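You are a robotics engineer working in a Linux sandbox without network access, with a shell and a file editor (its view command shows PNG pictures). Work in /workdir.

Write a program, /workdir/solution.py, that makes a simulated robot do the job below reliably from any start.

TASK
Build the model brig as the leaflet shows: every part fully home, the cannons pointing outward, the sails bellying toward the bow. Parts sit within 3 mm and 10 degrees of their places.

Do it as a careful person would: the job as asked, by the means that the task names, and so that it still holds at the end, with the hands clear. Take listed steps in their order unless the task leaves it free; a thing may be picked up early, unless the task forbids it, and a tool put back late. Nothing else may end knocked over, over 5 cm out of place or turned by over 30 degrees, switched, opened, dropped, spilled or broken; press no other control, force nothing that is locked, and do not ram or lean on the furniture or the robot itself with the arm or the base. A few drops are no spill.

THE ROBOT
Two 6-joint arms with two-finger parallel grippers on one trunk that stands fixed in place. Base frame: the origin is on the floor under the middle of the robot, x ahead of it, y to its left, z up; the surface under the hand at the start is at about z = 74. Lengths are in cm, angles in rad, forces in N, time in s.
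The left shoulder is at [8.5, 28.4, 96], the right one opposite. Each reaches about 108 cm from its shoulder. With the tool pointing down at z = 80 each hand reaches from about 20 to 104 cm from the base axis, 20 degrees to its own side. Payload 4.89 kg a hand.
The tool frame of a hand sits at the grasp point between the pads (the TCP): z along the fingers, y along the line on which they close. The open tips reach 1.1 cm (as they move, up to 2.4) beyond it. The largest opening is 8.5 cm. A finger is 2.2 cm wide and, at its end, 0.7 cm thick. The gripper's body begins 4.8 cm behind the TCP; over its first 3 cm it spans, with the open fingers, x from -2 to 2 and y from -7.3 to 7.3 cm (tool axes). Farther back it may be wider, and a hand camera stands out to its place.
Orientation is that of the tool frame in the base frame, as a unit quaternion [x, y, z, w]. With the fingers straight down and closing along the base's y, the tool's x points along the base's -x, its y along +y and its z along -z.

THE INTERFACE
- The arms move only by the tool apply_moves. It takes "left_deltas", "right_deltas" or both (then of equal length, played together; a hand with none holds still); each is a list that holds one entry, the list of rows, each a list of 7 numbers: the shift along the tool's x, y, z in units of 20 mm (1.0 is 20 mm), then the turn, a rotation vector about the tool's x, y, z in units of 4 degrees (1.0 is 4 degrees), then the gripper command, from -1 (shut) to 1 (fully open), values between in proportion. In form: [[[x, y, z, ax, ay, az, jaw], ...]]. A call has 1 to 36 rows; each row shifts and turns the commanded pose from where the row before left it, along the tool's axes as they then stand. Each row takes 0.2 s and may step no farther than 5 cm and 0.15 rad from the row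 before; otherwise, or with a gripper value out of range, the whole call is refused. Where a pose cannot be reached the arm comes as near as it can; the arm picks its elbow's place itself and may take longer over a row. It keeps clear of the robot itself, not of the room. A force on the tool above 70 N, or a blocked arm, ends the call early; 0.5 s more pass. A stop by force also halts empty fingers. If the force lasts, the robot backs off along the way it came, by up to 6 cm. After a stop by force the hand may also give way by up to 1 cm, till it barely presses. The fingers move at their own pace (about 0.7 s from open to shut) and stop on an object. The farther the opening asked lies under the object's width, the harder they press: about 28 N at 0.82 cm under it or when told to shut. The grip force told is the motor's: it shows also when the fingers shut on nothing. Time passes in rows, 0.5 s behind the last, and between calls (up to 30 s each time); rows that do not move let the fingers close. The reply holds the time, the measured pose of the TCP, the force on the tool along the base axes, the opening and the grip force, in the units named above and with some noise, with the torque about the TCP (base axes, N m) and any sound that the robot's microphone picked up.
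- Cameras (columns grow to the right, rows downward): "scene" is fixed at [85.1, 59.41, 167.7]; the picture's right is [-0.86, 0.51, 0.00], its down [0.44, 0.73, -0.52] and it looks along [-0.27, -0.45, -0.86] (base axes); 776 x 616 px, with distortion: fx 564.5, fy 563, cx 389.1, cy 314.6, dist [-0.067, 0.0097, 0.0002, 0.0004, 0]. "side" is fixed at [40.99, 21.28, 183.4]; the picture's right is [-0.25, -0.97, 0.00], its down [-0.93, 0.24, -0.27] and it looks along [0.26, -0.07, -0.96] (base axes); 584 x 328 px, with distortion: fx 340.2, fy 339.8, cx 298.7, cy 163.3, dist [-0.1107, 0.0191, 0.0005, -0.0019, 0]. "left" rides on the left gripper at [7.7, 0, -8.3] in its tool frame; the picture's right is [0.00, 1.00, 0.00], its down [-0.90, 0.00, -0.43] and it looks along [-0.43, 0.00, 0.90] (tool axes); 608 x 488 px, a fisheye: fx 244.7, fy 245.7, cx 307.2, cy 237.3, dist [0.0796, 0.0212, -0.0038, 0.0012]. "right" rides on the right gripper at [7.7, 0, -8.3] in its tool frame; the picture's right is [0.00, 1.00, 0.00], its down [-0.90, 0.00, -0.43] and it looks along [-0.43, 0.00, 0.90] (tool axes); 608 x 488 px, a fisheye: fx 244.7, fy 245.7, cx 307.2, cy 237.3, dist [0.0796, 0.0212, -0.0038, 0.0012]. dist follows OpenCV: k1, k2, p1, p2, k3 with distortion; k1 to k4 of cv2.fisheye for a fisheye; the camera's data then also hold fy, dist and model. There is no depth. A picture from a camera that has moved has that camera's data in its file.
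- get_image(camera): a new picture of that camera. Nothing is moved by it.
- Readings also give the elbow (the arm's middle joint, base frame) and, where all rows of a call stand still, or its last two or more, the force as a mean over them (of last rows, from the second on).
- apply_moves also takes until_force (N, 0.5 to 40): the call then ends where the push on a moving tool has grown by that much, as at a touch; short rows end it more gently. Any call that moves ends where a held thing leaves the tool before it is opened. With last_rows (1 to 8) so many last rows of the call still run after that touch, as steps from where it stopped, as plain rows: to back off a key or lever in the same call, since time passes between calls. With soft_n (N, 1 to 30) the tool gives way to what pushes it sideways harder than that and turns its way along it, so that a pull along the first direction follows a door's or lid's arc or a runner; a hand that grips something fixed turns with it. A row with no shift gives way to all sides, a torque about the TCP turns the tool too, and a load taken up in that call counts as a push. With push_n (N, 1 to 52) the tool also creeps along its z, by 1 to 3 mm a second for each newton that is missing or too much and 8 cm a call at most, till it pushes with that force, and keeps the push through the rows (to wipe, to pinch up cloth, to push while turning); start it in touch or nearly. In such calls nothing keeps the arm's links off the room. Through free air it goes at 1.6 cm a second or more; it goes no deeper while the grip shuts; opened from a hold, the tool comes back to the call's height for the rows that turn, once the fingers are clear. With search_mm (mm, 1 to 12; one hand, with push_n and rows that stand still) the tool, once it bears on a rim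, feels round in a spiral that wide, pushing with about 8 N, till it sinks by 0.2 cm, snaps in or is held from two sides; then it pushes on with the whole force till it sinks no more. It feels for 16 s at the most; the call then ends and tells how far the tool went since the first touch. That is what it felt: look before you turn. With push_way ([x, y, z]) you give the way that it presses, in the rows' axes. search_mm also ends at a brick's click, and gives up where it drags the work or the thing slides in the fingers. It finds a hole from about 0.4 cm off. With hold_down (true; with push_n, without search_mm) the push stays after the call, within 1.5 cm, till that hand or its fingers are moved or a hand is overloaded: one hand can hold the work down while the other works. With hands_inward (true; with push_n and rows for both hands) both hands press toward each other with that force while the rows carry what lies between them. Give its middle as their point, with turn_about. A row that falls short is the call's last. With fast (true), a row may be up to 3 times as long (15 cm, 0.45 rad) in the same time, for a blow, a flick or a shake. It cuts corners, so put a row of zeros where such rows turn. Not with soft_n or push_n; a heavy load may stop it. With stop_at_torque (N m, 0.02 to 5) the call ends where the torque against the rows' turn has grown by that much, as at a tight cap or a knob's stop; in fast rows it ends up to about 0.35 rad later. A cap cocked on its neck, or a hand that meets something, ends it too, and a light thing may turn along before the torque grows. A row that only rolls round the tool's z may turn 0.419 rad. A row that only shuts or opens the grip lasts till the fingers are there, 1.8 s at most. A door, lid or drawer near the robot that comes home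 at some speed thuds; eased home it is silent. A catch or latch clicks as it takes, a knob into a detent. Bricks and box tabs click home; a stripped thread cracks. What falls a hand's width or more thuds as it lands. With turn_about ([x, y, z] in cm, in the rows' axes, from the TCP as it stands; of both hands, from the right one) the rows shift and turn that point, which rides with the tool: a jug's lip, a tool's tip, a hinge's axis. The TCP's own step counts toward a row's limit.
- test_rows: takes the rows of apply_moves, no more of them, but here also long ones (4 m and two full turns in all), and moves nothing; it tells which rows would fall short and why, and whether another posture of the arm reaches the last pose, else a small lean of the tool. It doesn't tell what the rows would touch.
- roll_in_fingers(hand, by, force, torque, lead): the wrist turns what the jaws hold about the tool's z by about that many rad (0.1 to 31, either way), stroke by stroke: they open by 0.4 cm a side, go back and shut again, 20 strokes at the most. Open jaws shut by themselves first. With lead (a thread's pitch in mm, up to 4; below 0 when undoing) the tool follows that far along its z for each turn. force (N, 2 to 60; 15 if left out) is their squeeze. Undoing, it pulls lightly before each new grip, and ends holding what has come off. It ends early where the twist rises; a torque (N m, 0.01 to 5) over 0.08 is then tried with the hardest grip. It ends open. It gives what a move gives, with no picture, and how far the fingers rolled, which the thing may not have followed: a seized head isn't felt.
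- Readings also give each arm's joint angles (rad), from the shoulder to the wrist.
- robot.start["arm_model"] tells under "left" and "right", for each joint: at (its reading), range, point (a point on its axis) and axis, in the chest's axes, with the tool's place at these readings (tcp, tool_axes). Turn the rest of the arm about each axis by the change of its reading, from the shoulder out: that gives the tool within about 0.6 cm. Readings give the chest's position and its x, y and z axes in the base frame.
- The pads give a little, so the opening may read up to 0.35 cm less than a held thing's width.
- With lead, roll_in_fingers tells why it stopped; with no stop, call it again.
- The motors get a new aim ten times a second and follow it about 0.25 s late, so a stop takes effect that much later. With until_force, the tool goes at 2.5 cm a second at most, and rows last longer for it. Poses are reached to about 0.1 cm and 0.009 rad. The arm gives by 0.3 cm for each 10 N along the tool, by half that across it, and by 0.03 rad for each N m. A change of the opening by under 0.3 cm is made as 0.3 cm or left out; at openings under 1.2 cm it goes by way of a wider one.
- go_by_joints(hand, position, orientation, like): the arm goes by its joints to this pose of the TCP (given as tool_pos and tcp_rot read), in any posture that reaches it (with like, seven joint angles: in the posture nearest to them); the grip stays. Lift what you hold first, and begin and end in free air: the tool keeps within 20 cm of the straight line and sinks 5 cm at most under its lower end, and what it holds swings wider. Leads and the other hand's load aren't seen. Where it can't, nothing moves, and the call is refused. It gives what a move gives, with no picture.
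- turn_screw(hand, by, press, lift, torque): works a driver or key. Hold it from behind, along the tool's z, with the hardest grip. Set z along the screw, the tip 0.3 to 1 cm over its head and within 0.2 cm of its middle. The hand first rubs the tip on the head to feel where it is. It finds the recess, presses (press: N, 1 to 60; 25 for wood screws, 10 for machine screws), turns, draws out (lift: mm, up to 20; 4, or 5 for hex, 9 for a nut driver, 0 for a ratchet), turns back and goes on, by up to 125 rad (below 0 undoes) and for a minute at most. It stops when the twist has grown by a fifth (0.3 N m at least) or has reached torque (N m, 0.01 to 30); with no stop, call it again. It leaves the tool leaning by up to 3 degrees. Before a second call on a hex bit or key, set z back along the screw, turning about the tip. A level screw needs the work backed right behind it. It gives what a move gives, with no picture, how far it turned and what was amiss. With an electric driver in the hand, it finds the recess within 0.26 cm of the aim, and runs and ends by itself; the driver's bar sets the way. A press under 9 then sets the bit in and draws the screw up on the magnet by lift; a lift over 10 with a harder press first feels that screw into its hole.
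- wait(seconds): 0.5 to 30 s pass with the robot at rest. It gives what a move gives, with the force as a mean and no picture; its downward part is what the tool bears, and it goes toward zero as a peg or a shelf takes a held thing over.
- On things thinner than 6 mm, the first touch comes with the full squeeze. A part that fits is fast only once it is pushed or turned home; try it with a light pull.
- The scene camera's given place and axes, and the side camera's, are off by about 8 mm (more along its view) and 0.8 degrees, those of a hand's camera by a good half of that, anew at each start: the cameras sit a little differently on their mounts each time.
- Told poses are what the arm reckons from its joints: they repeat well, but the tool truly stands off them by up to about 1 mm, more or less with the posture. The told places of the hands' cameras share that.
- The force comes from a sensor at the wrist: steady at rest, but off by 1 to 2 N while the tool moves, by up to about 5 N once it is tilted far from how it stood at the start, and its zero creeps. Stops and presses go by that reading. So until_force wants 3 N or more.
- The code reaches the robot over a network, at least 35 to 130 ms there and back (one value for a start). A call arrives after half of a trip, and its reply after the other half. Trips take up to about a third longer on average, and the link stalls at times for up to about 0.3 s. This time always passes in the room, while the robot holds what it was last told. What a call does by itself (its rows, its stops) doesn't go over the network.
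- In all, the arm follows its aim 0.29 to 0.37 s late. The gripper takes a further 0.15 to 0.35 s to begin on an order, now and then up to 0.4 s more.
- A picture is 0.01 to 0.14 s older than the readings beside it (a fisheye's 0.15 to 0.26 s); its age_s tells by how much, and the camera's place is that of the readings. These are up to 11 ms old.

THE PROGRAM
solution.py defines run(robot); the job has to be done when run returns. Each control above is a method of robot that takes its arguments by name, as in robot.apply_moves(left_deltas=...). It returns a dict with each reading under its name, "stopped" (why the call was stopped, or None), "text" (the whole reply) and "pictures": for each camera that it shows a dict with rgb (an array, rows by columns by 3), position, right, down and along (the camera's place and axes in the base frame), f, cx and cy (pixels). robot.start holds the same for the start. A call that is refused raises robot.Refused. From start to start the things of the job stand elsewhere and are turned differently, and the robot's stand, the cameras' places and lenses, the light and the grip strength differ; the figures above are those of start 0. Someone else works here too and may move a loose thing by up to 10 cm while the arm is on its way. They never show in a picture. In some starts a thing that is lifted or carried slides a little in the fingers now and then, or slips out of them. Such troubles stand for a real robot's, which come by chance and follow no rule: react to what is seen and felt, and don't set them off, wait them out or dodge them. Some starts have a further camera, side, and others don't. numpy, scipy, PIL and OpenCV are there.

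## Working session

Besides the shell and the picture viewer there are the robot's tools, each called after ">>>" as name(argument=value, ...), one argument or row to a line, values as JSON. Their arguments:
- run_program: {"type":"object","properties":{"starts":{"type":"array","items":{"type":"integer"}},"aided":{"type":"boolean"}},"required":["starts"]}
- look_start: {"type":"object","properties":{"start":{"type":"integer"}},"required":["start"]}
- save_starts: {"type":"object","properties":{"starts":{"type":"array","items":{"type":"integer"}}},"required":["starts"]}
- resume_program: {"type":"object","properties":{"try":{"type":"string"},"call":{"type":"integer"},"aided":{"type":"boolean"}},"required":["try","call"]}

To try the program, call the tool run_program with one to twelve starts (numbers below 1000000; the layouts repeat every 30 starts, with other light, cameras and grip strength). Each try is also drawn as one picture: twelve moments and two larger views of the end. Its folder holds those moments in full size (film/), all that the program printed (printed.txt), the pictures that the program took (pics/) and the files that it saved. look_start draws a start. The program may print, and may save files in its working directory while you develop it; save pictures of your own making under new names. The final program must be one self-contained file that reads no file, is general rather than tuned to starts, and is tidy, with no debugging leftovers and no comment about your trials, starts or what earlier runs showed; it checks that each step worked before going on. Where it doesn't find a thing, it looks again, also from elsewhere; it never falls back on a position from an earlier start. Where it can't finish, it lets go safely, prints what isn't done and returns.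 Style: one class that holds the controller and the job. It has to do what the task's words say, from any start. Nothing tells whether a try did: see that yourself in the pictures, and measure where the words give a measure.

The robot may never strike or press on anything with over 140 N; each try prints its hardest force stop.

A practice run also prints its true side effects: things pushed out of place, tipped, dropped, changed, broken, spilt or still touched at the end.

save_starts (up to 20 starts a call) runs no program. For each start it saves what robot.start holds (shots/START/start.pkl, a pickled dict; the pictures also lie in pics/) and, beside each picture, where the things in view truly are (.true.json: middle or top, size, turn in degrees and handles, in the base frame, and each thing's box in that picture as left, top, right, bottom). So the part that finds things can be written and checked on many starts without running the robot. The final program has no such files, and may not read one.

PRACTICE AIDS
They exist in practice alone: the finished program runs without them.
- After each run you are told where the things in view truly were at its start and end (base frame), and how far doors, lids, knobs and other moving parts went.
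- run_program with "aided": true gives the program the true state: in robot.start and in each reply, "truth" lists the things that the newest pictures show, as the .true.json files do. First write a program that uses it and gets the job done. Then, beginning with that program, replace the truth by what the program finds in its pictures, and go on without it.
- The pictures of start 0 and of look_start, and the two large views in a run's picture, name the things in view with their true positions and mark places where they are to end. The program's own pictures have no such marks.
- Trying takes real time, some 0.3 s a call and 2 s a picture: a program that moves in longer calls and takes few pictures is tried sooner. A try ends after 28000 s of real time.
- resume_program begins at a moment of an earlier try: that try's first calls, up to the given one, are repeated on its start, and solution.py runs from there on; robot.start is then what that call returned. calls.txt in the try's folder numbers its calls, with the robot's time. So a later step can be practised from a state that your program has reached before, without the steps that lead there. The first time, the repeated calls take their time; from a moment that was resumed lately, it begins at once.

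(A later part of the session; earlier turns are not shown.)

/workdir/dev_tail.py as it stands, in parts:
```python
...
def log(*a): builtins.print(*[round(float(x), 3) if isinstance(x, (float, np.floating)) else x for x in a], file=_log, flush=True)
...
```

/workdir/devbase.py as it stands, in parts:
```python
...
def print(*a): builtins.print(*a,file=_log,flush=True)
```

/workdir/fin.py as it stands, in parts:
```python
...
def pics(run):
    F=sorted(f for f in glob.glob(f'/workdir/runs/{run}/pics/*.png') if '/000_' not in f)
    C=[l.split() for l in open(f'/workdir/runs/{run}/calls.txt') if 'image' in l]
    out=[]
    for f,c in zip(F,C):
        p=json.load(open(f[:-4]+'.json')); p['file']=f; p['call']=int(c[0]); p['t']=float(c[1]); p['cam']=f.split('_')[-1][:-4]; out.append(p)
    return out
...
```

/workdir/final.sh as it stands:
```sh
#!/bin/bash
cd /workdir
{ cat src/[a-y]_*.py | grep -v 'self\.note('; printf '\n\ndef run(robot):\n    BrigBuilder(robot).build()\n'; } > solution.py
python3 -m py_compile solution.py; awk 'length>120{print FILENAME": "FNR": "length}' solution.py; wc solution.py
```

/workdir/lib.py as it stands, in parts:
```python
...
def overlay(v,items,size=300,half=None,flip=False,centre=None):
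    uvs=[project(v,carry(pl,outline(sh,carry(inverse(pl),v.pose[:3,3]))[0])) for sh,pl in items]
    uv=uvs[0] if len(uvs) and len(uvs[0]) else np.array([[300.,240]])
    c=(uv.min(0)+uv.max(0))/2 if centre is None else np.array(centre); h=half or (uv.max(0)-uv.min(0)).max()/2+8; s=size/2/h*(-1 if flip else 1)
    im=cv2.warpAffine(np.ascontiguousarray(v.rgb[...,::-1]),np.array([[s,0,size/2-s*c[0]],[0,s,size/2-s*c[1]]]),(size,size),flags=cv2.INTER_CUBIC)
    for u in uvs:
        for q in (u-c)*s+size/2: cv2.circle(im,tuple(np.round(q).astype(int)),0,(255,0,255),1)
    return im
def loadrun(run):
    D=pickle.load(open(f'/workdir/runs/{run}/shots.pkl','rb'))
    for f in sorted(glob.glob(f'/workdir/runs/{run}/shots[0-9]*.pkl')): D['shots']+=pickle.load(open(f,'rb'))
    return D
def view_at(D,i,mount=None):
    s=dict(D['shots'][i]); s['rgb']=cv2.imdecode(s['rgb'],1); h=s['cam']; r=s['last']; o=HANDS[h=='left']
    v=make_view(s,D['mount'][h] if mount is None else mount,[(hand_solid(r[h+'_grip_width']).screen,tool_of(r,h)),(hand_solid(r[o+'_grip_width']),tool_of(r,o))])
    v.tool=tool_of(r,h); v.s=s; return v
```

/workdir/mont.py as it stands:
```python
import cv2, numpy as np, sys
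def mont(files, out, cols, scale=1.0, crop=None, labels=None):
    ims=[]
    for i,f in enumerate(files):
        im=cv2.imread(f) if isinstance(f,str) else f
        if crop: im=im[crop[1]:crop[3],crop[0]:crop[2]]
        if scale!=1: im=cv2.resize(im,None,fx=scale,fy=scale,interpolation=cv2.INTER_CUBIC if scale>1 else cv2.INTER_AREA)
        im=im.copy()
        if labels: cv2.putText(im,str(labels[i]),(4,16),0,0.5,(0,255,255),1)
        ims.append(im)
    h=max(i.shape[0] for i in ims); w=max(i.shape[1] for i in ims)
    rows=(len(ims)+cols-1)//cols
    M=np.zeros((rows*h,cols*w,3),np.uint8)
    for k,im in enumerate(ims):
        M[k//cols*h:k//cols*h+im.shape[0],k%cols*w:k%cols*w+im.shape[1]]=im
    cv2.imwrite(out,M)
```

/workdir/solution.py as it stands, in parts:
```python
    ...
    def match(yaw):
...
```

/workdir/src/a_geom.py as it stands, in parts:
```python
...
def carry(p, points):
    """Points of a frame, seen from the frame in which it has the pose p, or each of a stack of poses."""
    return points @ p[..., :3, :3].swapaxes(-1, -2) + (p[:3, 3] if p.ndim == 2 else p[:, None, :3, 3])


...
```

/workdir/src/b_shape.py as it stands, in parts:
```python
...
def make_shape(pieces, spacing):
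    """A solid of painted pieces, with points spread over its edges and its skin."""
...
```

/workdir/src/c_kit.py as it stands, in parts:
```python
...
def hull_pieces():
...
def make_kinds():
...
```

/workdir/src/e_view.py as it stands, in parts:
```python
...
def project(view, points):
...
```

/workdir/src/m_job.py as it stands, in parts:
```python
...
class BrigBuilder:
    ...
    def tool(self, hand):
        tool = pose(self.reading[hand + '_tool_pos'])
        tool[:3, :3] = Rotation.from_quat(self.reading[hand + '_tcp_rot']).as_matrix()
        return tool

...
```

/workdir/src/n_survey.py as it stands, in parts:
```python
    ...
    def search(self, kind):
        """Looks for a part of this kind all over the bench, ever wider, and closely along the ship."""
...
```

```bash
cd /workdir && sed -n 320,348p runs/029_start1015/log.txt | cut -c1-150; grep -n "t0.88\|touch 0.8" runs/029_start1022/log.txt
```

```text
===== mast SEAT [ 66.05 -31.99  74.72] [-0.1 -0.1 90.5] right cost 0.094 w 0.8 2.4 1.7 tool [ 0.    0.   11.75] [127.3 127.3   0. ] cpu 48.845
  [212] t=438 l 14  [ 37.96  61.98 106.16] F [-0.6, -0.1, -0.1] w 0.0 
  [213] t=441 r 12  [ 66.05 -32.    92.53] F [-0.1, -1.1, -0.1] w 2.42 
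  [214] picture 55 right
approach 0.578 [-0.05  0.01  0.03] [0.1 0.2 0.5]
  [215] t=445 r 14 {'until_force': 8} [ 66.07 -32.06  86.49] F [-0.2, 0.0, 0.3] w 2.42 
  [216] t=446 r 1  [ 66.07 -32.03  86.49] F [0.4, 1.1, 0.7] w 0.8 
  [217] t=448 r 6  [ 66.1  -32.02  89.37] F [0.0, -0.1, -0.5] w 0.8 
  [218] t=454 r 22  [60.02 -8.59 96.21] F [0.1, -0.2, 0.4] w 0.8 
  [219] picture 56 right
load [0 0 0] 0.53 [-1  0  0] 0.40 [ 0 -1  0] 0.39
refit_load 0 shift [ 0.14  0.06 -0.01] turn [-0.42  0.91 -0.01]
rims 47 0.791 [ 0.02  0.02  0.   -0.   -0.   -0.  ]
  [220] t=458 r 5  [60.04 -8.4  94.3 ] F [0.0, 0.1, 0.1] w 0.8 
  [221] t=460 r 6  [60.07 -8.44 94.26] F [-0.4, -0.4, 0.1] w 0.8 
  [222] t=462 r 16 {'until_force': 6} [60.07 -8.42 93.62] F [-0.1, 0.1, 0.0] w 0.8 stopped in row 7 (right hand): the force on the tool changed by as 
touch 1.85
  [223] t=480 r 2 {'push_n': 12, 'search_mm': 3} [59.78 -8.8  91.57] F [4.2, 4.2, 6.9] w 0.8 
searched -0.191
  [224] t=481 r 2 {'push_n': 15} [59.77 -8.8  91.56] F [3.4, 6.1, 12.8] w 0.8 
  [225] t=482 r 2 {'push_n': 2} [59.75 -8.81 91.56] F [4.7, 7.4, 2.5] w 0.8 
  [226] picture 57 right
load [0 0 0] 0.40 [ 0 -1  0] 0.37 [ 1 -1  0] 0.36
refit_load 0 shift [ 0.19  0.07 -0.01] turn [-0.37  1.34  0.07]
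pushed 15 -0.18
  [227] t=485 r 1  [59.75 -8.8  91.57] F [0.0, 0.0, -0.2] w 1.71 
  [228] t=487 r 5  [59.62 -9.   97.37] F [0.0, -0.4, -0.3] w 1.71 
  [229] picture 58 right
shows mast 2.248 1.961 0.0
223:touch 0.875
```

```bash
cd /workdir && cat > t60.py <<'E'
import re,glob,sys,numpy as np
for pre in sys.argv[1:]:
    for kind in ('mast','topmast'):
        out=[]
        for f in sorted(glob.glob(f'runs/{pre}_*/log.txt')):
            for blk in open(f).read().split('===== ')[1:]:
                if blk.startswith(kind+' SEAT') and 'touch' in blk:
                    s=np.array(re.search(r'shift \[([^\]]*)\]',blk).group(1).split(),float); t=float(re.search(r'touch (\S+)',blk).group(1))
                    out.append(f'{np.hypot(*s[:2]):.2f}'+('!' if t>0.2 else ''))
        print(pre,kind,*out)
E
python3 t60.py 026 028 029; cat > t58.py <<'E'
from lib import *
kinds=make_kinds(); hullshape=make_shape(hull_pieces(),0.5)
D=loadrun('029_start1015'); ims=[]
for i in (56,57):
    s=D['shots'][i]; v=view_at(D,i); name,grip=s['load']; c=project(v,carry(v.tool@grip,2*Z))
    ims+=[overlay(v,[],450,half=40,centre=c),overlay(v,[(kinds[name].shape,v.tool@grip)],450,half=40,centre=c)]
cv2.imwrite('o.png',np.hstack(ims))
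E
python3 t58.py
```

```text
026 mast
026 topmast
028 mast 0.06! 0.07! 0.06! 0.08 0.01! 0.06! 0.11! 0.09! 0.10 0.05 0.04! 0.03 0.04 0.04 0.04! 0.09 0.11 0.16 0.09! 0.04!
028 topmast 0.08 0.01 0.04 0.03 0.02 0.01 0.03 0.03 0.04 0.02 0.05 0.12 0.01 0.06 0.05 0.38 0.09 0.08 0.14! 0.01
029 mast 0.15! 0.07! 0.11 0.05! 0.04 0.19! 0.08! 0.07 0.03 0.04 0.12 0.06! 0.06 0.07! 0.03 0.16! 0.06 0.06 0.04! 0.09!
029 topmast 0.08 0.15 0.02 0.04 0.06 0.06 0.04 0.06 0.03 0.03 0.03 0.11 0.04 0.05 0.09 0.09 0.06 0.04 0.11 0.03
```

View /workdir/o.png

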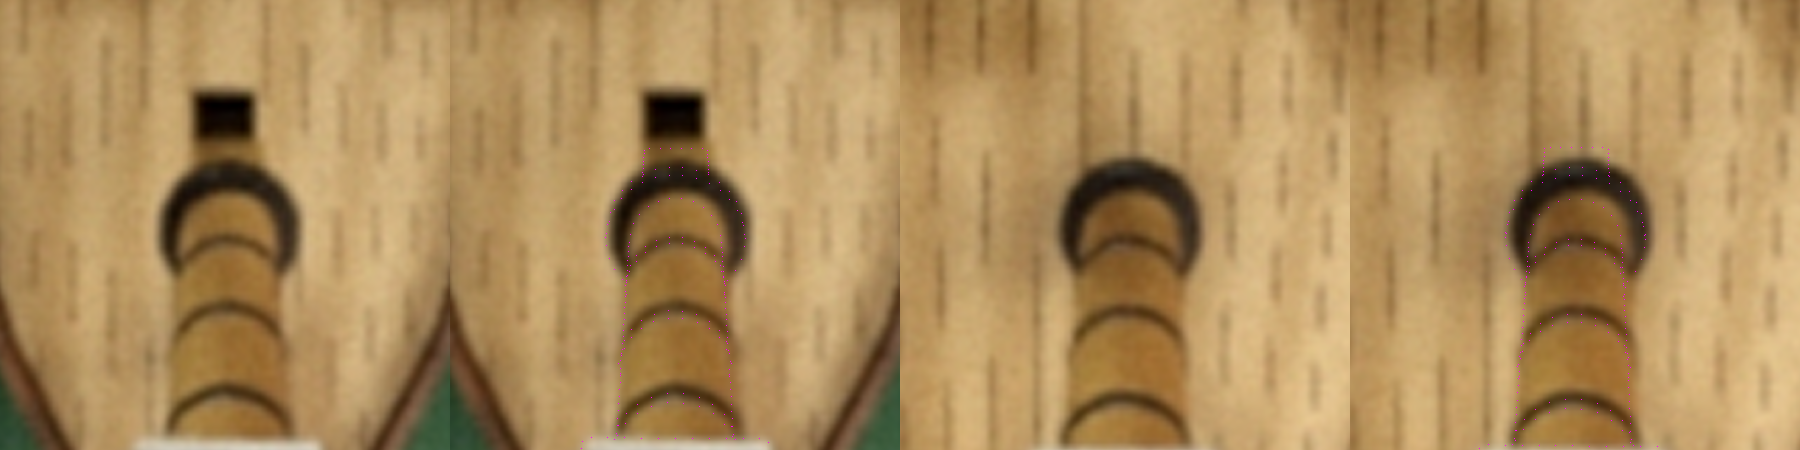

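```bash
cd /workdir && rm -rf old/src12 && cp -r src old/src12 && ./final.sh && python3 - <<'E'
import ast,re
src=open('solution.py').read(); t=ast.parse(src)
names=[n.name for n in ast.walk(t) if isinstance(n,(ast.FunctionDef,ast.ClassDef))]+[x.id for n in t.body if isinstance(n,ast.Assign) for tg in n.targets for x in ast.walk(tg) if isinstance(x,ast.Name)]
print('unused:',[n for n in names if len(re.findall(r'\b'+n+r'\b',src))<2])
for f in ast.walk(t):
    if isinstance(f,ast.FunctionDef):
        st={n.id for n in ast.walk(f) if isinstance(n,ast.Name) and isinstance(n.ctx,ast.Store)}|{a.arg for a in f.args.args}
        ld={n.id for n in ast.walk(f) if isinstance(n,ast.Name) and isinstance(n.ctx,ast.Load)}
        if st-ld-{'_','self'}: print(f.name,st-ld-{'_','self'})
print('classes',[n.name for n in ast.walk(t) if isinstance(n,ast.ClassDef)])
print([l for l in src.split('\n') if 'print(' in l or re.match(r'\s*#',l) and '----' not in l])
E
tail -22 solution.py; md5sum solution.py
```

```text
  1924  12522 100175 solution.py
unused: ['__init__']
classes ['BrigBuilder']
['# For each paint: how far its hue scatters, and its colour from deep shade to full light.', "# The deck's pockets in the hull's frame (x to the bow): middle and size.", '# A cell of a chart has for its backdrop 0 (not known) or the number of a paint; some paints come mixed with others.', '        # The hand can bring a fallen sail to the aft mast only, so the fore mast is rigged first.', "            print('The robot refused a move:', refusal)", "        print('Not fitted: ' + ', '.join(undone) if undone else 'The brig is built.')"]
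            else:
                self.remove(seat.part)
                seat.part = None
        return all(seat.part for seat in self.seats)

    def build(self):
        try:
            for _ in range(2 if self.survey() else 0):
                if not all(map(self.fill, self.steps)) or self.inspect():
                    break
        except self.robot.Refused as refusal:
            print('The robot refused a move:', refusal)
        for hand in HANDS:
            if self.load[hand]:
                self.set_down(hand, self.load[hand].place, 0)
            self.park(hand)
        undone = [seat.kind.name for seat in self.seats if seat.part is None]
        print('Not fitted: ' + ', '.join(undone) if undone else 'The brig is built.')


def run(robot):
    BrigBuilder(robot).build()
a1d31f797b25d565e79d5c32fa615d9e  solution.py
```

>>> run_program(
  starts=[125,126,127,128,129,130,131,132,133,134],
)

```text
start 125: the program ran to its end; ended at 1325 s after 549 calls; force stops 0; side effects: none; picture: runs/030_start125/film.png
truly, at the start (base frame, cm): ship cannon middle [41.6, 9.6, 75.3], turned -169.0 degrees; ship cannon middle [45.1, 3.3, 76.1], turned -29.0 degrees; ship cannon middle [50.7, 5.0, 76.1], turned -88.0 degrees; ship cannon middle [55.9, 1.5, 76.1], turned -6.0 degrees; deck house middle [45.7, -25.3, 76.7], turned -11.0 degrees; ship boat middle [52.0, -11.3, 76.0], turned 177.0 degrees; ship helm middle [51.4, -52.8, 74.9], turned -103.0 degrees; thick mast middle [71.0, -37.0, 80.9], turned -90.0 degrees; wide sail middle [68.0, 31.2, 78.9], turned -90.0 degrees; topmast middle [47.8, -47.3, 79.5], turned -143.0 degrees; narrow sail middle [52.0, 31.2, 79.1], turned -90.0 degrees; pennant middle [50.0, -33.9, 76.8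], turned -166.0 degrees; thick mast middle [71.0, -44.0, 80.9], turned -90.0 degrees; wide sail middle [68.0, 23.7, 78.9], turned -90.0 degrees; topmast middle [59.2, -43.0, 79.5], turned -144.0 degrees; narrow sail middle [52.0, 23.7, 79.1], turned -90.0 degrees
truly, at the end (base frame, cm): ship cannon middle [68.7, -9.0, 82.9], turned 90.0 degrees; ship cannon middle [61.3, -0.5, 82.9], turned -90.0 degrees; ship cannon middle [61.3, -8.9, 82.9], turned -90.0 degrees; ship cannon middle [68.7, -0.4, 82.9], turned 90.0 degrees; deck house middle [65.0, 8.3, 83.5], turned 90.0 degrees; ship boat middle [65.1, -4.7, 82.8], turned -90.0 degrees; ship helm middle [65.0, 13.5, 83.6], turned 90.0 degrees; thick mast middle [65.0, -13.5, 86.1], turned -90.0 degrees; wide sail middle [68.0, 31.2, 78.9], turned -90.0 degrees; topmast middle [47.8, -47.3, 79.5], turned -143.0 degrees; narrow sail middle [52.0, 31.2, 79.1], turned -90.0 degrees; pennant middle [50.0, -33.9, 76.8], turned -166.0 degrees; thick mast middle [65.0, 3.3, 86.1], turned -90.0 degrees; wide sail middle [65.0, -14.3, 88.0], turned -90.0 degrees; topmast middle [59.2, -43.0, 79.5], turned -144.0 degrees; narrow sail middle [52.1, 24.7, 80.9], turned -90.0 degrees
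Not fitted: wide sail, topmast, topmast, narrow sail, narrow sail, pennant, pennant

start 126: the program ran to its end; ended at 838 s after 397 calls; force stops 0; side effects: none; picture: runs/030_start126/film.png
truly, at the start (base frame, cm): ship cannon middle [59.9, 12.1, 76.1], turned -20.0 degrees; ship cannon middle [60.4, -20.6, 76.1], turned 122.0 degrees; ship cannon middle [66.1, -5.8, 76.1], turned -132.0 degrees; ship cannon middle [60.7, -0.6, 76.1], turned -81.0 degrees; deck house middle [53.8, -19.8, 76.7], turned 116.0 degrees; ship boat middle [65.9, 4.2, 76.0], turned -75.0 degrees; ship helm middle [65.7, -21.3, 76.8], turned 126.0 degrees; thick mast middle [81.0, -37.0, 80.9], turned -90.0 degrees; wide sail middle [78.0, 31.2, 78.9], turned -90.0 degrees; topmast middle [69.0, -42.1, 79.5], turned -137.0 degrees; narrow sail middle [62.0, 31.2, 79.1], turned -90.0 degrees; pennant middle [77.1, -33.6, 76.8], turned -85.0 degrees; thick mast middle [81.0, -44.0, 80.9], turned -90.0 degrees; wide sail middle [78.0, 23.7, 78.9], turned -90.0 degrees; topmast middle [86.1, -44.6, 79.5], turned 3.0 degrees; narrow sail middle [62.0, 23.7, 79.1], turned -90.0 degrees
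truly, at the end (base frame, cm): ship cannon middle [71.4, -0.5, 82.9], turned -90.0 degrees; ship cannon middle [78.7, -9.0, 82.9], turned 90.0 degrees; ship cannon middle [78.7, -0.5, 82.9], turned 90.0 degrees; ship cannon middle [71.3, -9.0, 82.9], turned -90.0 degrees; deck house middle [75.0, 8.3, 83.5], turned 90.0 degrees; ship boat middle [75.0, -4.7, 82.8], turned -90.0 degrees; ship helm middle [75.0, 13.4, 83.6], turned 90.0 degrees; thick mast middle [75.0, -13.5, 86.1], turned -90.0 degrees; wide sail middle [75.0, 2.4, 88.0], turned -90.0 degrees; topmast middle [75.0, -13.6, 95.5], turned -90.0 degrees; narrow sail middle [75.0, 2.4, 96.4], turned -90.0 degrees; pennant middle [75.0, 1.8, 101.0], turned -90.0 degrees; thick mast middle [75.0, 3.3, 86.1], turned -90.0 degrees; wide sail middle [75.0, -14.4, 88.0], turned -90.0 degrees; topmast middle [75.0, 3.2, 95.6], turned 0.0 degrees; narrow sail middle [75.1, -14.4, 96.4], turned -90.0 degrees
The brig is built.

start 127: the program ran to its end; ended at 925 s after 447 calls; force stops 0; side effects: none; picture: runs/030_start127/film.png
truly, at the start (base frame, cm): ship cannon middle [48.7, 27.9, 76.1], turned 39.0 degrees; ship cannon middle [51.9, 16.7, 76.1], turned -88.0 degrees; ship cannon middle [55.3, 2.0, 76.1], turned -29.0 degrees; ship cannon middle [61.2, 14.7, 76.1], turned -180.0 degrees; deck house middle [52.6, -9.6, 76.7], turned -140.0 degrees; ship boat middle [61.6, 2.6, 76.0], turned -96.0 degrees; ship helm middle [51.4, -3.4, 76.8], turned 91.0 degrees; thick mast middle [76.0, -27.0, 80.9], turned -90.0 degrees; wide sail middle [73.0, 41.2, 78.9], turned -90.0 degrees; topmast middle [49.5, -28.9, 79.5], turned -18.0 degrees; narrow sail middle [57.0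, 41.2, 79.1], turned -90.0 degrees; pennant middle [71.0, -38.4, 76.8], turned 8.0 degrees; thick mast middle [76.0, -34.0, 80.9], turned -90.0 degrees; wide sail middle [73.0, 33.7, 78.9], turned -90.0 degrees; topmast middle [54.9, -35.7, 79.5], turned -4.0 degrees; narrow sail middle [57.0, 33.7, 79.1], turned -90.0 degrees
truly, at the end (base frame, cm): ship cannon middle [73.7, 9.5, 82.9], turned 90.0 degrees; ship cannon middle [66.3, 1.0, 82.9], turned -91.0 degrees; ship cannon middle [66.3, 9.5, 82.9], turned -90.0 degrees; ship cannon middle [73.7, 1.0, 82.9], turned 90.0 degrees; deck house middle [70.0, 18.3, 83.5], turned 90.0 degrees; ship boat middle [70.0, 5.3, 82.8], turned 90.0 degrees; ship helm middle [70.0, 23.4, 83.6], turned 90.0 degrees; thick mast middle [70.0, 13.3, 86.1], turned -90.0 degrees; wide sail middle [70.0, -4.4, 88.0], turned -90.0 degrees; topmast middle [70.1, 13.2, 95.6], turned 0.0 degrees; narrow sail middle [70.1, 12.4, 96.4], turned -90.0 degrees; pennant middle [70.1, 11.8, 101.0], turned -90.0 degrees; thick mast middle [70.0, -3.5, 86.1], turned -90.0 degrees; wide sail middle [70.0, 12.4, 88.0], turned -90.0 degrees; topmast middle [70.1, -3.6, 95.6], turned 0.0 degrees; narrow sail middle [70.1, -4.4, 96.4], turned -90.0 degrees
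The brig is built.

start 128: the program ran to its end; ended at 795 s after 379 calls; force stops 0; side effects: none; picture: runs/030_start128/film.png
truly, at the start (base frame, cm): ship cannon middle [50.3, 31.8, 76.1], turned -113.0 degrees; ship cannon middle [49.9, 21.2, 76.1], turned -71.0 degrees; ship cannon middle [59.9, 20.6, 76.1], turned -57.0 degrees; ship cannon middle [55.7, 14.4, 76.1], turned -81.0 degrees; deck house middle [54.6, -1.9, 76.7], turned 42.0 degrees; ship boat middle [56.4, 10.2, 76.0], turned -166.0 degrees; ship helm middle [52.2, -13.5, 76.8], turned -118.0 degrees; thick mast middle [76.0, -22.0, 80.9], turned -90.0 degrees; wide sail middle [73.0, 46.2, 78.9], turned -90.0 degrees; topmast middle [58.9, -30.9, 79.5], turned 110.0 degrees; narrow sail middle [57.0, 46.2, 79.1], turned -90.0 degrees; pennant middle [62.9, -20.5, 76.8], turned 127.0 degrees; thick mast middle [76.0, -29.0, 80.9], turned -90.0 degrees; wide sail middle [73.0, 38.7, 78.9], turned -90.0 degrees; topmast middle [52.6, -24.2, 79.5], turned -153.0 degrees; narrow sail middle [57.0, 38.7, 79.1], turned -90.0 degrees
truly, at the end (base frame, cm): ship cannon middle [66.3, 6.0, 82.9], turned -91.0 degrees; ship cannon middle [66.3, 14.5, 82.9], turned -90.0 degrees; ship cannon middle [73.7, 6.0, 82.9], turned 90.0 degrees; ship cannon middle [73.7, 14.5, 82.9], turned 90.0 degrees; deck house middle [70.1, 23.3, 83.5], turned -90.0 degrees; ship boat middle [70.0, 10.3, 82.8], turned 90.0 degrees; ship helm middle [70.1, 28.4, 83.6], turned -90.0 degrees; thick mast middle [70.0, 18.3, 86.1], turned -90.0 degrees; wide sail middle [70.0, 17.4, 88.0], turned -90.0 degrees; topmast middle [70.1, 1.4, 95.6], turned 90.0 degrees; narrow sail middle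 [70.1, 17.4, 96.4], turned -90.0 degrees; pennant middle [70.0, 16.8, 101.0], turned -90.0 degrees; thick mast middle [70.0, 1.5, 86.1], turned -90.0 degrees; wide sail middle [70.1, 0.6, 88.0], turned -90.0 degrees; topmast middle [70.1, 18.2, 95.5], turned -90.0 degrees; narrow sail middle [70.1, 0.6, 96.4], turned -90.0 degrees
The brig is built.

start 129: the program ran to its end; ended at 830 s after 398 calls; force stops 0; side effects: brig house on the floor; picture: runs/030_start129/film.png
truly, at the start (base frame, cm): ship cannon middle [57.6, 22.0, 76.1], turned -72.0 degrees; ship cannon middle [67.9, -12.3, 76.1], turned -23.0 degrees; ship cannon middle [72.3, 9.3, 76.1], turned -173.0 degrees; ship cannon middle [71.1, 3.0, 76.1], turned 36.0 degrees; deck house middle [58.6, -9.9, 76.7], turned 82.0 degrees; ship boat middle [66.5, -3.5, 76.0], turned -84.0 degrees; ship helm middle [67.8, 13.0, 76.8], turned -2.0 degrees; thick mast middle [86.0, -32.0, 80.9], turned -90.0 degrees; wide sail middle [83.0, 36.2, 78.9], turned -90.0 degrees; topmast middle [89.0, -43.9, 79.5], turned -25.0 degrees; narrow sail middle [67.0, 36.2, 79.1], turned -90.0 degrees; pennant middle [73.5, -43.2, 76.8], turned -171.0 degrees; thick mast middle [86.0, -39.0, 80.9], turned -90.0 degrees; wide sail middle [83.0, 28.7, 78.9], turned -90.0 degrees; topmast middle [90.5, -34.0, 79.5], turned -179.0 degrees; narrow sail middle [67.0, 28.7, 79.1], turned -90.0 degrees
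truly, at the end (base frame, cm): ship cannon middle [76.3, 4.5, 82.9], turned -90.0 degrees; ship cannon middle [76.3, -4.0, 82.9], turned -90.0 degrees; ship cannon middle [83.7, 4.5, 82.9], turned 90.0 degrees; ship cannon middle [83.7, -4.0, 82.9], turned 90.0 degrees; deck house middle [66.8, -13.6, 1.9], turned 78.0 degrees; ship boat middle [80.0, 0.2, 82.8], turned -90.0 degrees; ship helm middle [67.8, 13.0, 76.8], turned -2.0 degrees; thick mast middle [86.0, -32.0, 80.9], turned -90.0 degrees; wide sail middle [83.0, 36.2, 78.9], turned -90.0 degrees; topmast middle [89.0, -43.9, 79.5], turned -25.0 degrees; narrow sail middle [67.0, 36.2, 79.1], turned -90.0 degrees; pennant middle [73.5, -43.2, 76.8], turned -171.0 degrees; thick mast middle [86.0, -39.0, 80.9], turned -90.0 degrees; wide sail middle [83.0, 28.7, 78.9], turned -90.0 degrees; topmast middle [90.5, -34.0, 79.5], turned -179.0 degrees; narrow sail middle [67.0, 28.7, 79.1], turned -90.0 degrees
Not fitted: deck house, helm, mast, mast, wide sail, wide sail, topmast, topmast, narrow sail, narrow sail, pennant, pennant

start 130: the program ran to its end; ended at 964 s after 481 calls; force stops 0; side effects: none; picture: runs/030_start130/film.png
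truly, at the start (base frame, cm): ship cannon middle [43.6, 53.7, 76.1], turned 136.0 degrees; ship cannon middle [37.8, 23.5, 76.1], turned -43.0 degrees; ship cannon middle [45.7, 20.0, 76.1], turned -88.0 degrees; ship cannon middle [50.9, 8.2, 76.1], turned 43.0 degrees; deck house middle [40.3, -1.1, 76.7], turned 30.0 degrees; ship boat middle [48.8, 1.8, 76.0], turned 84.0 degrees; ship helm middle [38.5, -7.4, 76.8], turned 117.0 degrees; thick mast middle [66.0, -22.0, 80.9], turned -90.0 degrees; wide sail middle [63.0, 46.2, 78.9], turned -90.0 degrees; topmast middle [43.9, -27.2, 79.5], turned -125.0 degrees; narrow sail middle [47.0, 46.2, 79.1], turned -90.0 degrees; pennant middle [72.5, -18.8, 76.8], turned 48.0 degrees; thick mast middle [66.0, -29.0, 80.9], turned -90.0 degrees; wide sail middle [63.0, 38.7, 78.9], turned -90.0 degrees; topmast middle [61.1, -23.8, 79.5], turned 108.0 degrees; narrow sail middle [47.0, 38.7, 79.1], turned -90.0 degrees
truly, at the end (base frame, cm): ship cannon middle [63.7, 14.5, 82.9], turned 91.0 degrees; ship cannon middle [63.7, 6.0, 82.9], turned 90.0 degrees; ship cannon middle [56.3, 6.0, 82.9], turned -90.0 degrees; ship cannon middle [56.3, 14.5, 82.9], turned -90.0 degrees; deck house middle [60.0, 23.2, 83.5], turned -90.0 degrees; ship boat middle [60.0, 10.3, 82.8], turned 90.0 degrees; ship helm middle [60.0, 28.4, 83.6], turned -90.0 degrees; thick mast middle [60.0, 18.3, 86.1], turned -90.0 degrees; wide sail middle [60.0, 17.4, 88.0], turned -90.0 degrees; topmast middle [60.0, 18.2, 95.5], turned -90.0 degrees; narrow sail middle [60.1, 17.4, 96.4], turned -90.0 degrees; pennant middle [60.0, 0.0, 101.0], turned -90.0 degrees; thick mast middle [60.0, 1.5, 86.1], turned -90.0 degrees; wide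 sail middle [60.0, 0.6, 88.0], turned -90.0 degrees; topmast middle [60.0, 1.4, 95.6], turned 90.0 degrees; narrow sail middle [60.0, 0.6, 96.4], turned -90.0 degrees
The brig is built.

start 131: the program ran to its end; ended at 818 s after 389 calls; force stops 0; side effects: none; picture: runs/030_start131/film.png
truly, at the start (base frame, cm): ship cannon middle [45.6, 7.6, 76.1], turned -112.0 degrees; ship cannon middle [55.2, 30.3, 76.1], turned -135.0 degrees; ship cannon middle [53.5, 19.6, 76.1], turned -121.0 degrees; ship cannon middle [55.5, 12.3, 76.1], turned -97.0 degrees; deck house middle [46.7, 0.4, 76.7], turned -33.0 degrees; ship boat middle [53.7, 7.2, 76.0], turned 15.0 degrees; ship helm middle [45.4, -7.4, 76.8], turned 64.0 degrees; thick mast middle [71.0, -22.0, 80.9], turned -90.0 degrees; wide sail middle [68.0, 46.2, 78.9], turned -90.0 degrees; topmast middle [63.5, -31.1, 79.5], turned -56.0 degrees; narrow sail middle [52.0, 46.2, 79.1], turned -90.0 degrees; pennant middle [46.1, -20.1, 76.8], turned 23.0 degrees; thick mast middle [71.0, -29.0, 80.9], turned -90.0 degrees; wide sail middle [68.0, 38.7, 78.9], turned -90.0 degrees; topmast middle [54.6, -16.2, 79.5], turned -141.0 degrees; narrow sail middle [52.0, 38.7, 79.1], turned -90.0 degrees
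truly, at the end (base frame, cm): ship cannon middle [61.3, 5.9, 82.9], turned -90.0 degrees; ship cannon middle [68.7, 14.4, 82.9], turned 90.0 degrees; ship cannon middle [61.3, 14.5, 82.9], turned -90.0 degrees; ship cannon middle [68.7, 5.9, 82.9], turned 91.0 degrees; deck house middle [65.0, 23.2, 83.5], turned 90.0 degrees; ship boat middle [65.0, 10.2, 82.8], turned -91.0 degrees; ship helm middle [65.0, 28.3, 83.6], turned 89.0 degrees; thick mast middle [65.0, 18.2, 86.1], turned -90.0 degrees; wide sail middle [65.0, 17.3, 88.0], turned -90.0 degrees; topmast middle [65.0, 1.4, 95.6], turned -90.0 degrees; narrow sail middle [65.1, 17.3, 96.4], turned -90.0 degrees; pennant middle [65.1, 16.7, 101.0], turned -90.0 degrees; thick mast middle [65.0, 1.4, 86.1], turned -90.0 degrees; wide sail middle [65.0, 0.6, 88.0], turned -90.0 degrees; topmast middle [65.1, 18.2, 95.6], turned -90.0 degrees; narrow sail middle [65.0, 0.5, 96.4], turned -90.0 degrees
The brig is built.

start 132: the program ran to its end; ended at 963 s after 444 calls; force stops 0; side effects: none; picture: runs/030_start132/film.png
truly, at the start (base frame, cm): ship cannon middle [83.9, 35.4, 75.4], turned 49.0 degrees; ship cannon middle [56.5, -9.8, 76.1], turned -14.0 degrees; ship cannon middle [59.3, 12.5, 76.1], turned 90.0 degrees; ship cannon middle [58.0, 4.7, 76.1], turned -87.0 degrees; deck house middle [50.3, 12.0, 76.7], turned 80.0 degrees; ship boat middle [57.1, -0.4, 76.0], turned 165.0 degrees; ship helm middle [48.8, 4.0, 76.8], turned 113.0 degrees; thick mast middle [76.0, -27.0, 80.9], turned -90.0 degrees; wide sail middle [73.0, 41.2, 78.9], turned -90.0 degrees; topmast middle [63.4, -23.6, 79.5], turned 173.0 degrees; narrow sail middle [57.0, 41.2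, 79.1], turned -90.0 degrees; pennant middle [49.9, -22.4, 76.8], turned -146.0 degrees; thick mast middle [76.0, -34.0, 80.9], turned -90.0 degrees; wide sail middle [73.0, 33.7, 78.9], turned -90.0 degrees; topmast middle [68.0, -29.5, 79.5], turned -10.0 degrees; narrow sail middle [57.0, 33.7, 79.1], turned -90.0 degrees
truly, at the end (base frame, cm): ship cannon middle [73.7, 1.0, 82.9], turned 90.0 degrees; ship cannon middle [66.3, 9.5, 82.9], turned -90.0 degrees; ship cannon middle [73.7, 9.5, 82.9], turned 90.0 degrees; ship cannon middle [66.3, 1.0, 82.9], turned -90.0 degrees; deck house middle [70.0, 18.3, 83.5], turned 90.0 degrees; ship boat middle [70.0, 5.2, 82.8], turned 90.0 degrees; ship helm middle [70.0, 23.4, 83.6], turned -90.0 degrees; thick mast middle [70.0, 13.3, 86.1], turned -90.0 degrees; wide sail middle [70.0, -4.4, 88.0], turned -90.0 degrees; topmast middle [70.1, -3.5, 95.5], turned -180.0 degrees; narrow sail middle [70.0, 12.3, 96.4], turned -90.0 degrees; pennant middle [70.1, -4.9, 101.0], turned -90.0 degrees; thick mast middle [70.0, -3.5, 86.1], turned -90.0 degrees; wide sail middle [70.0, 12.4, 88.0], turned -90.0 degrees; topmast middle [70.0, 13.2, 95.6], turned 0.0 degrees; narrow sail middle [70.1, -4.4, 96.4], turned -90.0 degrees
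The brig is built.

start 133: the program ran to its end; ended at 976 s after 443 calls; force stops 0; side effects: none; picture: runs/030_start133/film.png
truly, at the start (base frame, cm): ship cannon middle [58.8, 29.3, 76.1], turned 91.0 degrees; ship cannon middle [54.0, 14.3, 76.1], turned 173.0 degrees; ship cannon middle [67.0, 9.0, 76.1], turned -8.0 degrees; ship cannon middle [60.7, 9.4, 76.1], turned -81.0 degrees; deck house middle [59.0, -10.3, 76.7], turned -7.0 degrees; ship boat middle [64.2, -1.5, 76.0], turned -4.0 degrees; ship helm middle [72.9, -39.2, 76.8], turned 154.0 degrees; thick mast middle [81.0, -27.0, 80.9], turned -90.0 degrees; wide sail middle [78.0, 41.2, 78.9], turned -90.0 degrees; topmast middle [67.7, -28.0, 79.5], turned -5.0 degrees; narrow sail middle [62.0, 41.2, 79.1], turned -90.0 degrees; pennant middle [76.0, -33.4, 76.8], turned -180.0 degrees; thick mast middle [81.0, -34.0, 80.9], turned -90.0 degrees; wide sail middle [78.0, 33.7, 78.9], turned -90.0 degrees; topmast middle [64.6, -35.4, 79.5], turned 123.0 degrees; narrow sail middle [62.0, 33.7, 79.1], turned -90.0 degrees
truly, at the end (base frame, cm): ship cannon middle [78.7, 9.5, 82.9], turned 90.0 degrees; ship cannon middle [71.2, 1.0, 82.9], turned -90.0 degrees; ship cannon middle [78.6, 1.0, 82.9], turned 90.0 degrees; ship cannon middle [71.3, 9.5, 82.9], turned -90.0 degrees; deck house middle [75.0, 18.2, 83.5], turned -90.0 degrees; ship boat middle [75.0, 5.3, 82.8], turned -90.0 degrees; ship helm middle [75.0, 23.4, 83.6], turned 89.0 degrees; thick mast middle [75.0, 13.3, 86.1], turned -90.0 degrees; wide sail middle [75.0, 12.4, 88.0], turned -90.0 degrees; topmast middle [75.0, -3.6, 95.6], turned 0.0 degrees; narrow sail middle [75.0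, 12.3, 96.4], turned -90.0 degrees; pennant middle [75.0, -5.0, 101.0], turned -90.0 degrees; thick mast middle [75.0, -3.5, 86.1], turned -90.0 degrees; wide sail middle [75.0, -4.4, 88.0], turned -90.0 degrees; topmast middle [75.0, 13.2, 95.6], turned 90.0 degrees; narrow sail middle [75.0, -4.4, 96.4], turned -90.0 degrees
The brig is built.

start 134: the program ran to its end; ended at 958 s after 453 calls; force stops 0; side effects: none; picture: runs/030_start134/film.png
truly, at the start (base frame, cm): ship cannon middle [46.7, 14.0, 75.3], turned 9.0 degrees; ship cannon middle [60.2, 28.5, 76.1], turned 27.0 degrees; ship cannon middle [59.4, 18.8, 76.1], turned -42.0 degrees; ship cannon middle [55.7, 14.4, 76.1], turned -81.0 degrees; deck house middle [59.9, -1.3, 76.7], turned 151.0 degrees; ship boat middle [58.9, 7.7, 76.0], turned -56.0 degrees; ship helm middle [48.4, -4.5, 76.8], turned 107.0 degrees; thick mast middle [76.0, -22.0, 80.9], turned -90.0 degrees; wide sail middle [73.0, 46.2, 78.9], turned -90.0 degrees; topmast middle [69.9, -25.7, 79.5], turned 52.0 degrees; narrow sail middle [57.0, 46.2, 79.1], turned -90.0 degrees; pennant middle [85.0, -22.0, 74.7], turned 66.0 degrees; thick mast middle [76.0, -29.0, 80.9], turned -90.0 degrees; wide sail middle [73.0, 38.7, 78.9], turned -90.0 degrees; topmast middle [49.9, -21.4, 79.5], turned 61.0 degrees; narrow sail middle [57.0, 38.7, 79.1], turned -90.0 degrees
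truly, at the end (base frame, cm): ship cannon middle [66.3, 14.5, 82.9], turned -90.0 degrees; ship cannon middle [73.7, 14.5, 82.9], turned 90.0 degrees; ship cannon middle [73.7, 6.0, 82.9], turned 90.0 degrees; ship cannon middle [66.3, 6.0, 82.9], turned -90.0 degrees; deck house middle [70.0, 23.3, 83.5], turned 90.0 degrees; ship boat middle [70.0, 10.3, 82.8], turned -90.0 degrees; ship helm middle [70.0, 28.4, 83.6], turned 90.0 degrees; thick mast middle [70.0, 18.3, 86.1], turned -90.0 degrees; wide sail middle [70.0, 17.4, 88.0], turned -90.0 degrees; topmast middle [70.0, 1.4, 95.6], turned 90.0 degrees; narrow sail middle [70.0, 17.3, 96.4], turned -90.0 degrees; pennant middle [70.0, 16.8, 101.0], turned -90.0 degrees; thick mast middle [70.0, 1.5, 86.1], turned -90.0 degrees; wide sail middle [70.0, 0.6, 88.0], turned -90.0 degrees; topmast middle [70.0, 18.2, 95.6], turned 90.0 degrees; narrow sail middle [70.1, 0.5, 96.4], turned -90.0 degrees
The brig is built.
```

```bash
cd /workdir && head -3 runs/030_start129/calls.txt; grep -n -i "left the\|thud\|stop" runs/030_start129/calls.txt | cut -c1-220 | head -20; echo; grep -n -i "left the\|thud" runs/030_start125/calls.txt | cut -c1-220 | head -20; ls runs/030_start129
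```

```text
1 3.1 s apply_moves
2 5.1 s apply_moves
3 5.1 s get_image

calls.txt
film
film.png
pics
printed.txt
solution.py
```

View /workdir/runs/030_start125/film.png

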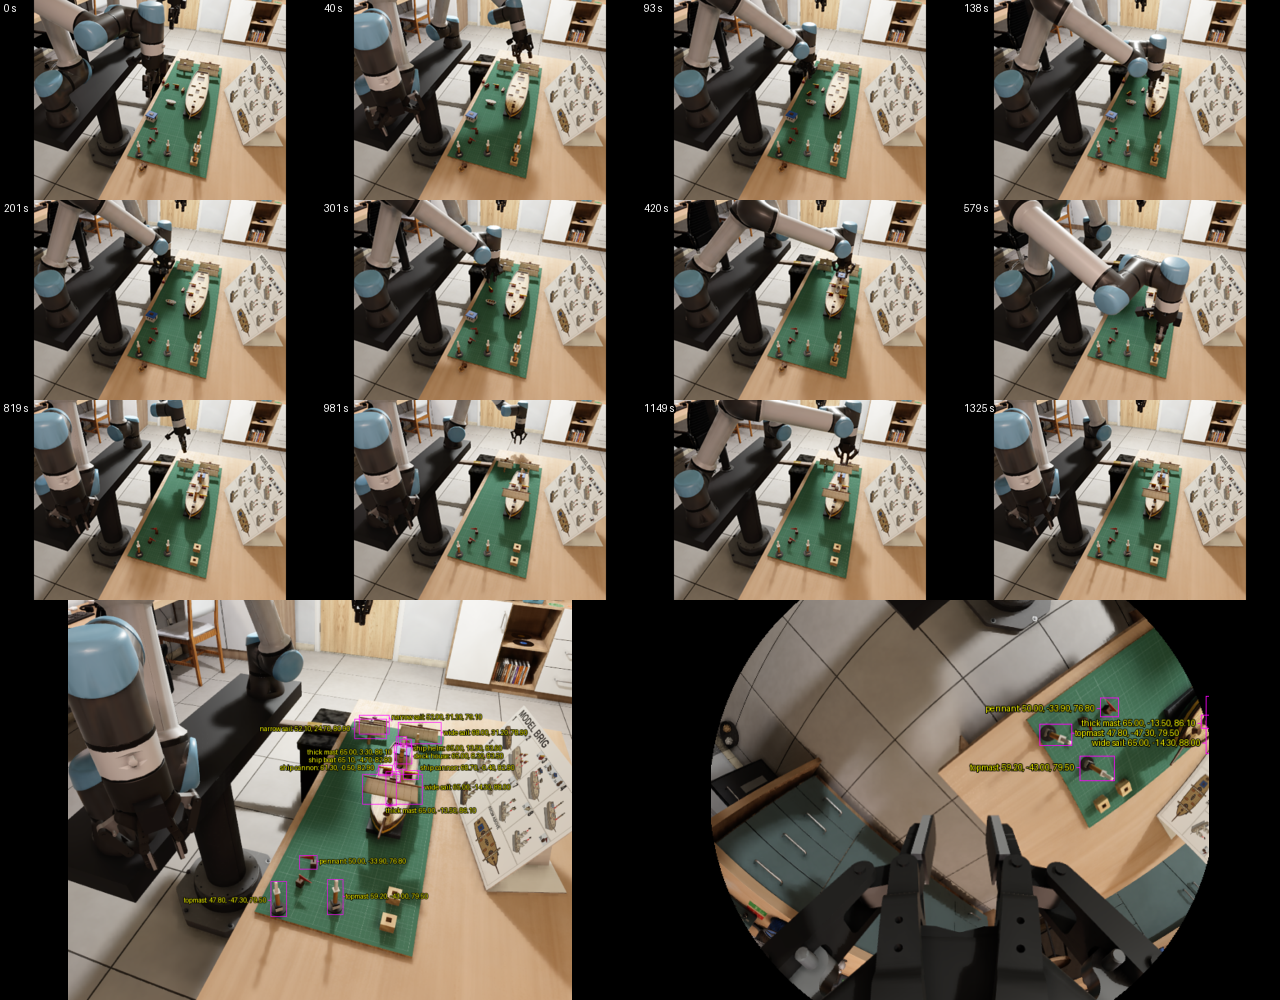

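```bash
cd /workdir && python3 - <<'E'
from fin import *
for i,p in enumerate(pics('030_start125')):
    if p['t']>560: print(f"{i}:c{p['call']},t{p['t']:.0f},{p['cam'][0]}",','.join(str(int(round(x))) for x in p['position']),end=' | ')
E
python3 fin.py 030_start125 295 400
```

```text
72:c261,t561,r 57,-13,105 | 73:c266,t571,r 57,-13,100 | 74:c269,t576,r 57,-13,106 | 75:c271,t579,r 63,-44,101 | 76:c276,t593,r 58,3,105 | 77:c283,t607,r 58,4,100 | 78:c286,t611,r 58,4,106 | 79:c289,t620,l 52,32,97 | 80:c294,t634,l 65,-5,105 | 81:c301,t662,l 65,-5,103 | 82:c304,t667,l 65,-5,106 | 83:c310,t693,l 65,-4,103 | 84:c313,t698,l 65,-5,107 | 85:c321,t728,l 65,-4,103 | 86:c324,t733,l 65,-5,108 | 87:c331,t762,l 65,-5,102 | 88:c335,t772,l 52,33,96 | 89:c343,t797,l 52,34,92 | 90:c349,t806,l 45,35,101 | 91:c351,t809,l 39,24,101 | 92:c353,t812,l 45,14,101 | 93:c355,t820,l 42,18,100 | 94:c357,t822,l 61,16,101 | 95:c359,t827,l 61,32,101 | 96:c361,t829,l 42,31,100 | 97:c363,t839,l 35,20,95 | 98:c365,t842,l 30,10,95 | 99:c367,t845,l 35,-1,95 | 100:c369,t854,l 68,33,97 | 101:c374,t868,l 65,-5,105 | 102:c379,t878,l 65,-5,100 | 103:c382,t882,l 65,-5,106 | 104:c385,t896,r 46,3,93 | 105:c388,t903,r 32,-4,100 | 106:c390,t905,r 51,-5,101 | 107:c392,t909,r 51,11,101 | 108:c394,t912,r 32,10,100 | 109:c397,t926,l 52,-5,105 | 110:c399,t928,l 52,14,105 | 111:c401,t931,l 52,33,105 | 112:c403,t933,l 70,33,105 | 113:c405,t935,l 70,14,105 | 114:c408,t944,r 70,-5,101 | 115:c410,t946,r 70,-24,101 | 116:c412,t949,r 70,-43,101 | 117:c414,t952,r 52,-43,101 | 118:c416,t954,r 52,-24,105 | 119:c419,t962,l 39,66,99 | 120:c421,t965,l 38,55,101 | 121:c423,t968,l 39,45,99 | 122:c425,t981,l 55,68,91 | 123:c428,t987,l 45,53,100 | 124:c430,t989,l 64,52,101 | 125:c432,t993,l 64,68,101 | 126:c434,t996,l 45,67,100 | 127:c436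,t1012,l 52,-5,105 | 128:c438,t1014,l 52,14,105 | 129:c440,t1016,l 52,33,101 | 130:c442,t1019,l 70,33,101 | 131:c444,t1022,l 70,14,101 | 132:c447,t1031,r 70,-5,101 | 133:c449,t1033,r 70,-24,101 | 134:c451,t1036,r 70,-43,101 | 135:c453,t1038,r 52,-43,101 | 136:c455,t1041,r 52,-24,105 | 137:c458,t1051,l 48,34,97 | 138:c460,t1054,l 40,28,95 | 139:c462,t1057,l 45,17,95 | 140:c465,t1071,r 52,34,98 | 141:c470,t1083,r 65,12,105 | 142:c478,t1112,r 66,12,103 | 143:c481,t1118,r 65,12,106 | 144:c488,t1145,r 66,12,103 | 145:c491,t1150,r 65,12,107 | 146:c499,t1181,r 65,12,103 | 147:c502,t1186,r 65,12,108 | 148:c508,t1213,r 65,12,103 | 149:c512,t1222,r 52,34,94 | 150:c521,t1239,r 45,35,101 | 151:c523,t1242,r 39,25,101 | 152:c525,t1244,r 45,14,101 | 153:c527,t1252,r 42,18,100 | 154:c529,t1254,r 61,17,101 | 155:c531,t1260,r 61,33,101 | 156:c533,t1263,r 42,32,100 | 157:c535,t1273,r 48,41,87 | 158:c537,t1275,r 51,39,91 | 159:c539,t1278,r 60,29,94 | 160:c542,t1292,r 53,30,98 | 161:c544,t1294,r 69,18,96 | 162:c546,t1300,r 72,34,106 | 163:c548,t1305,r 49,36,95 | 
```

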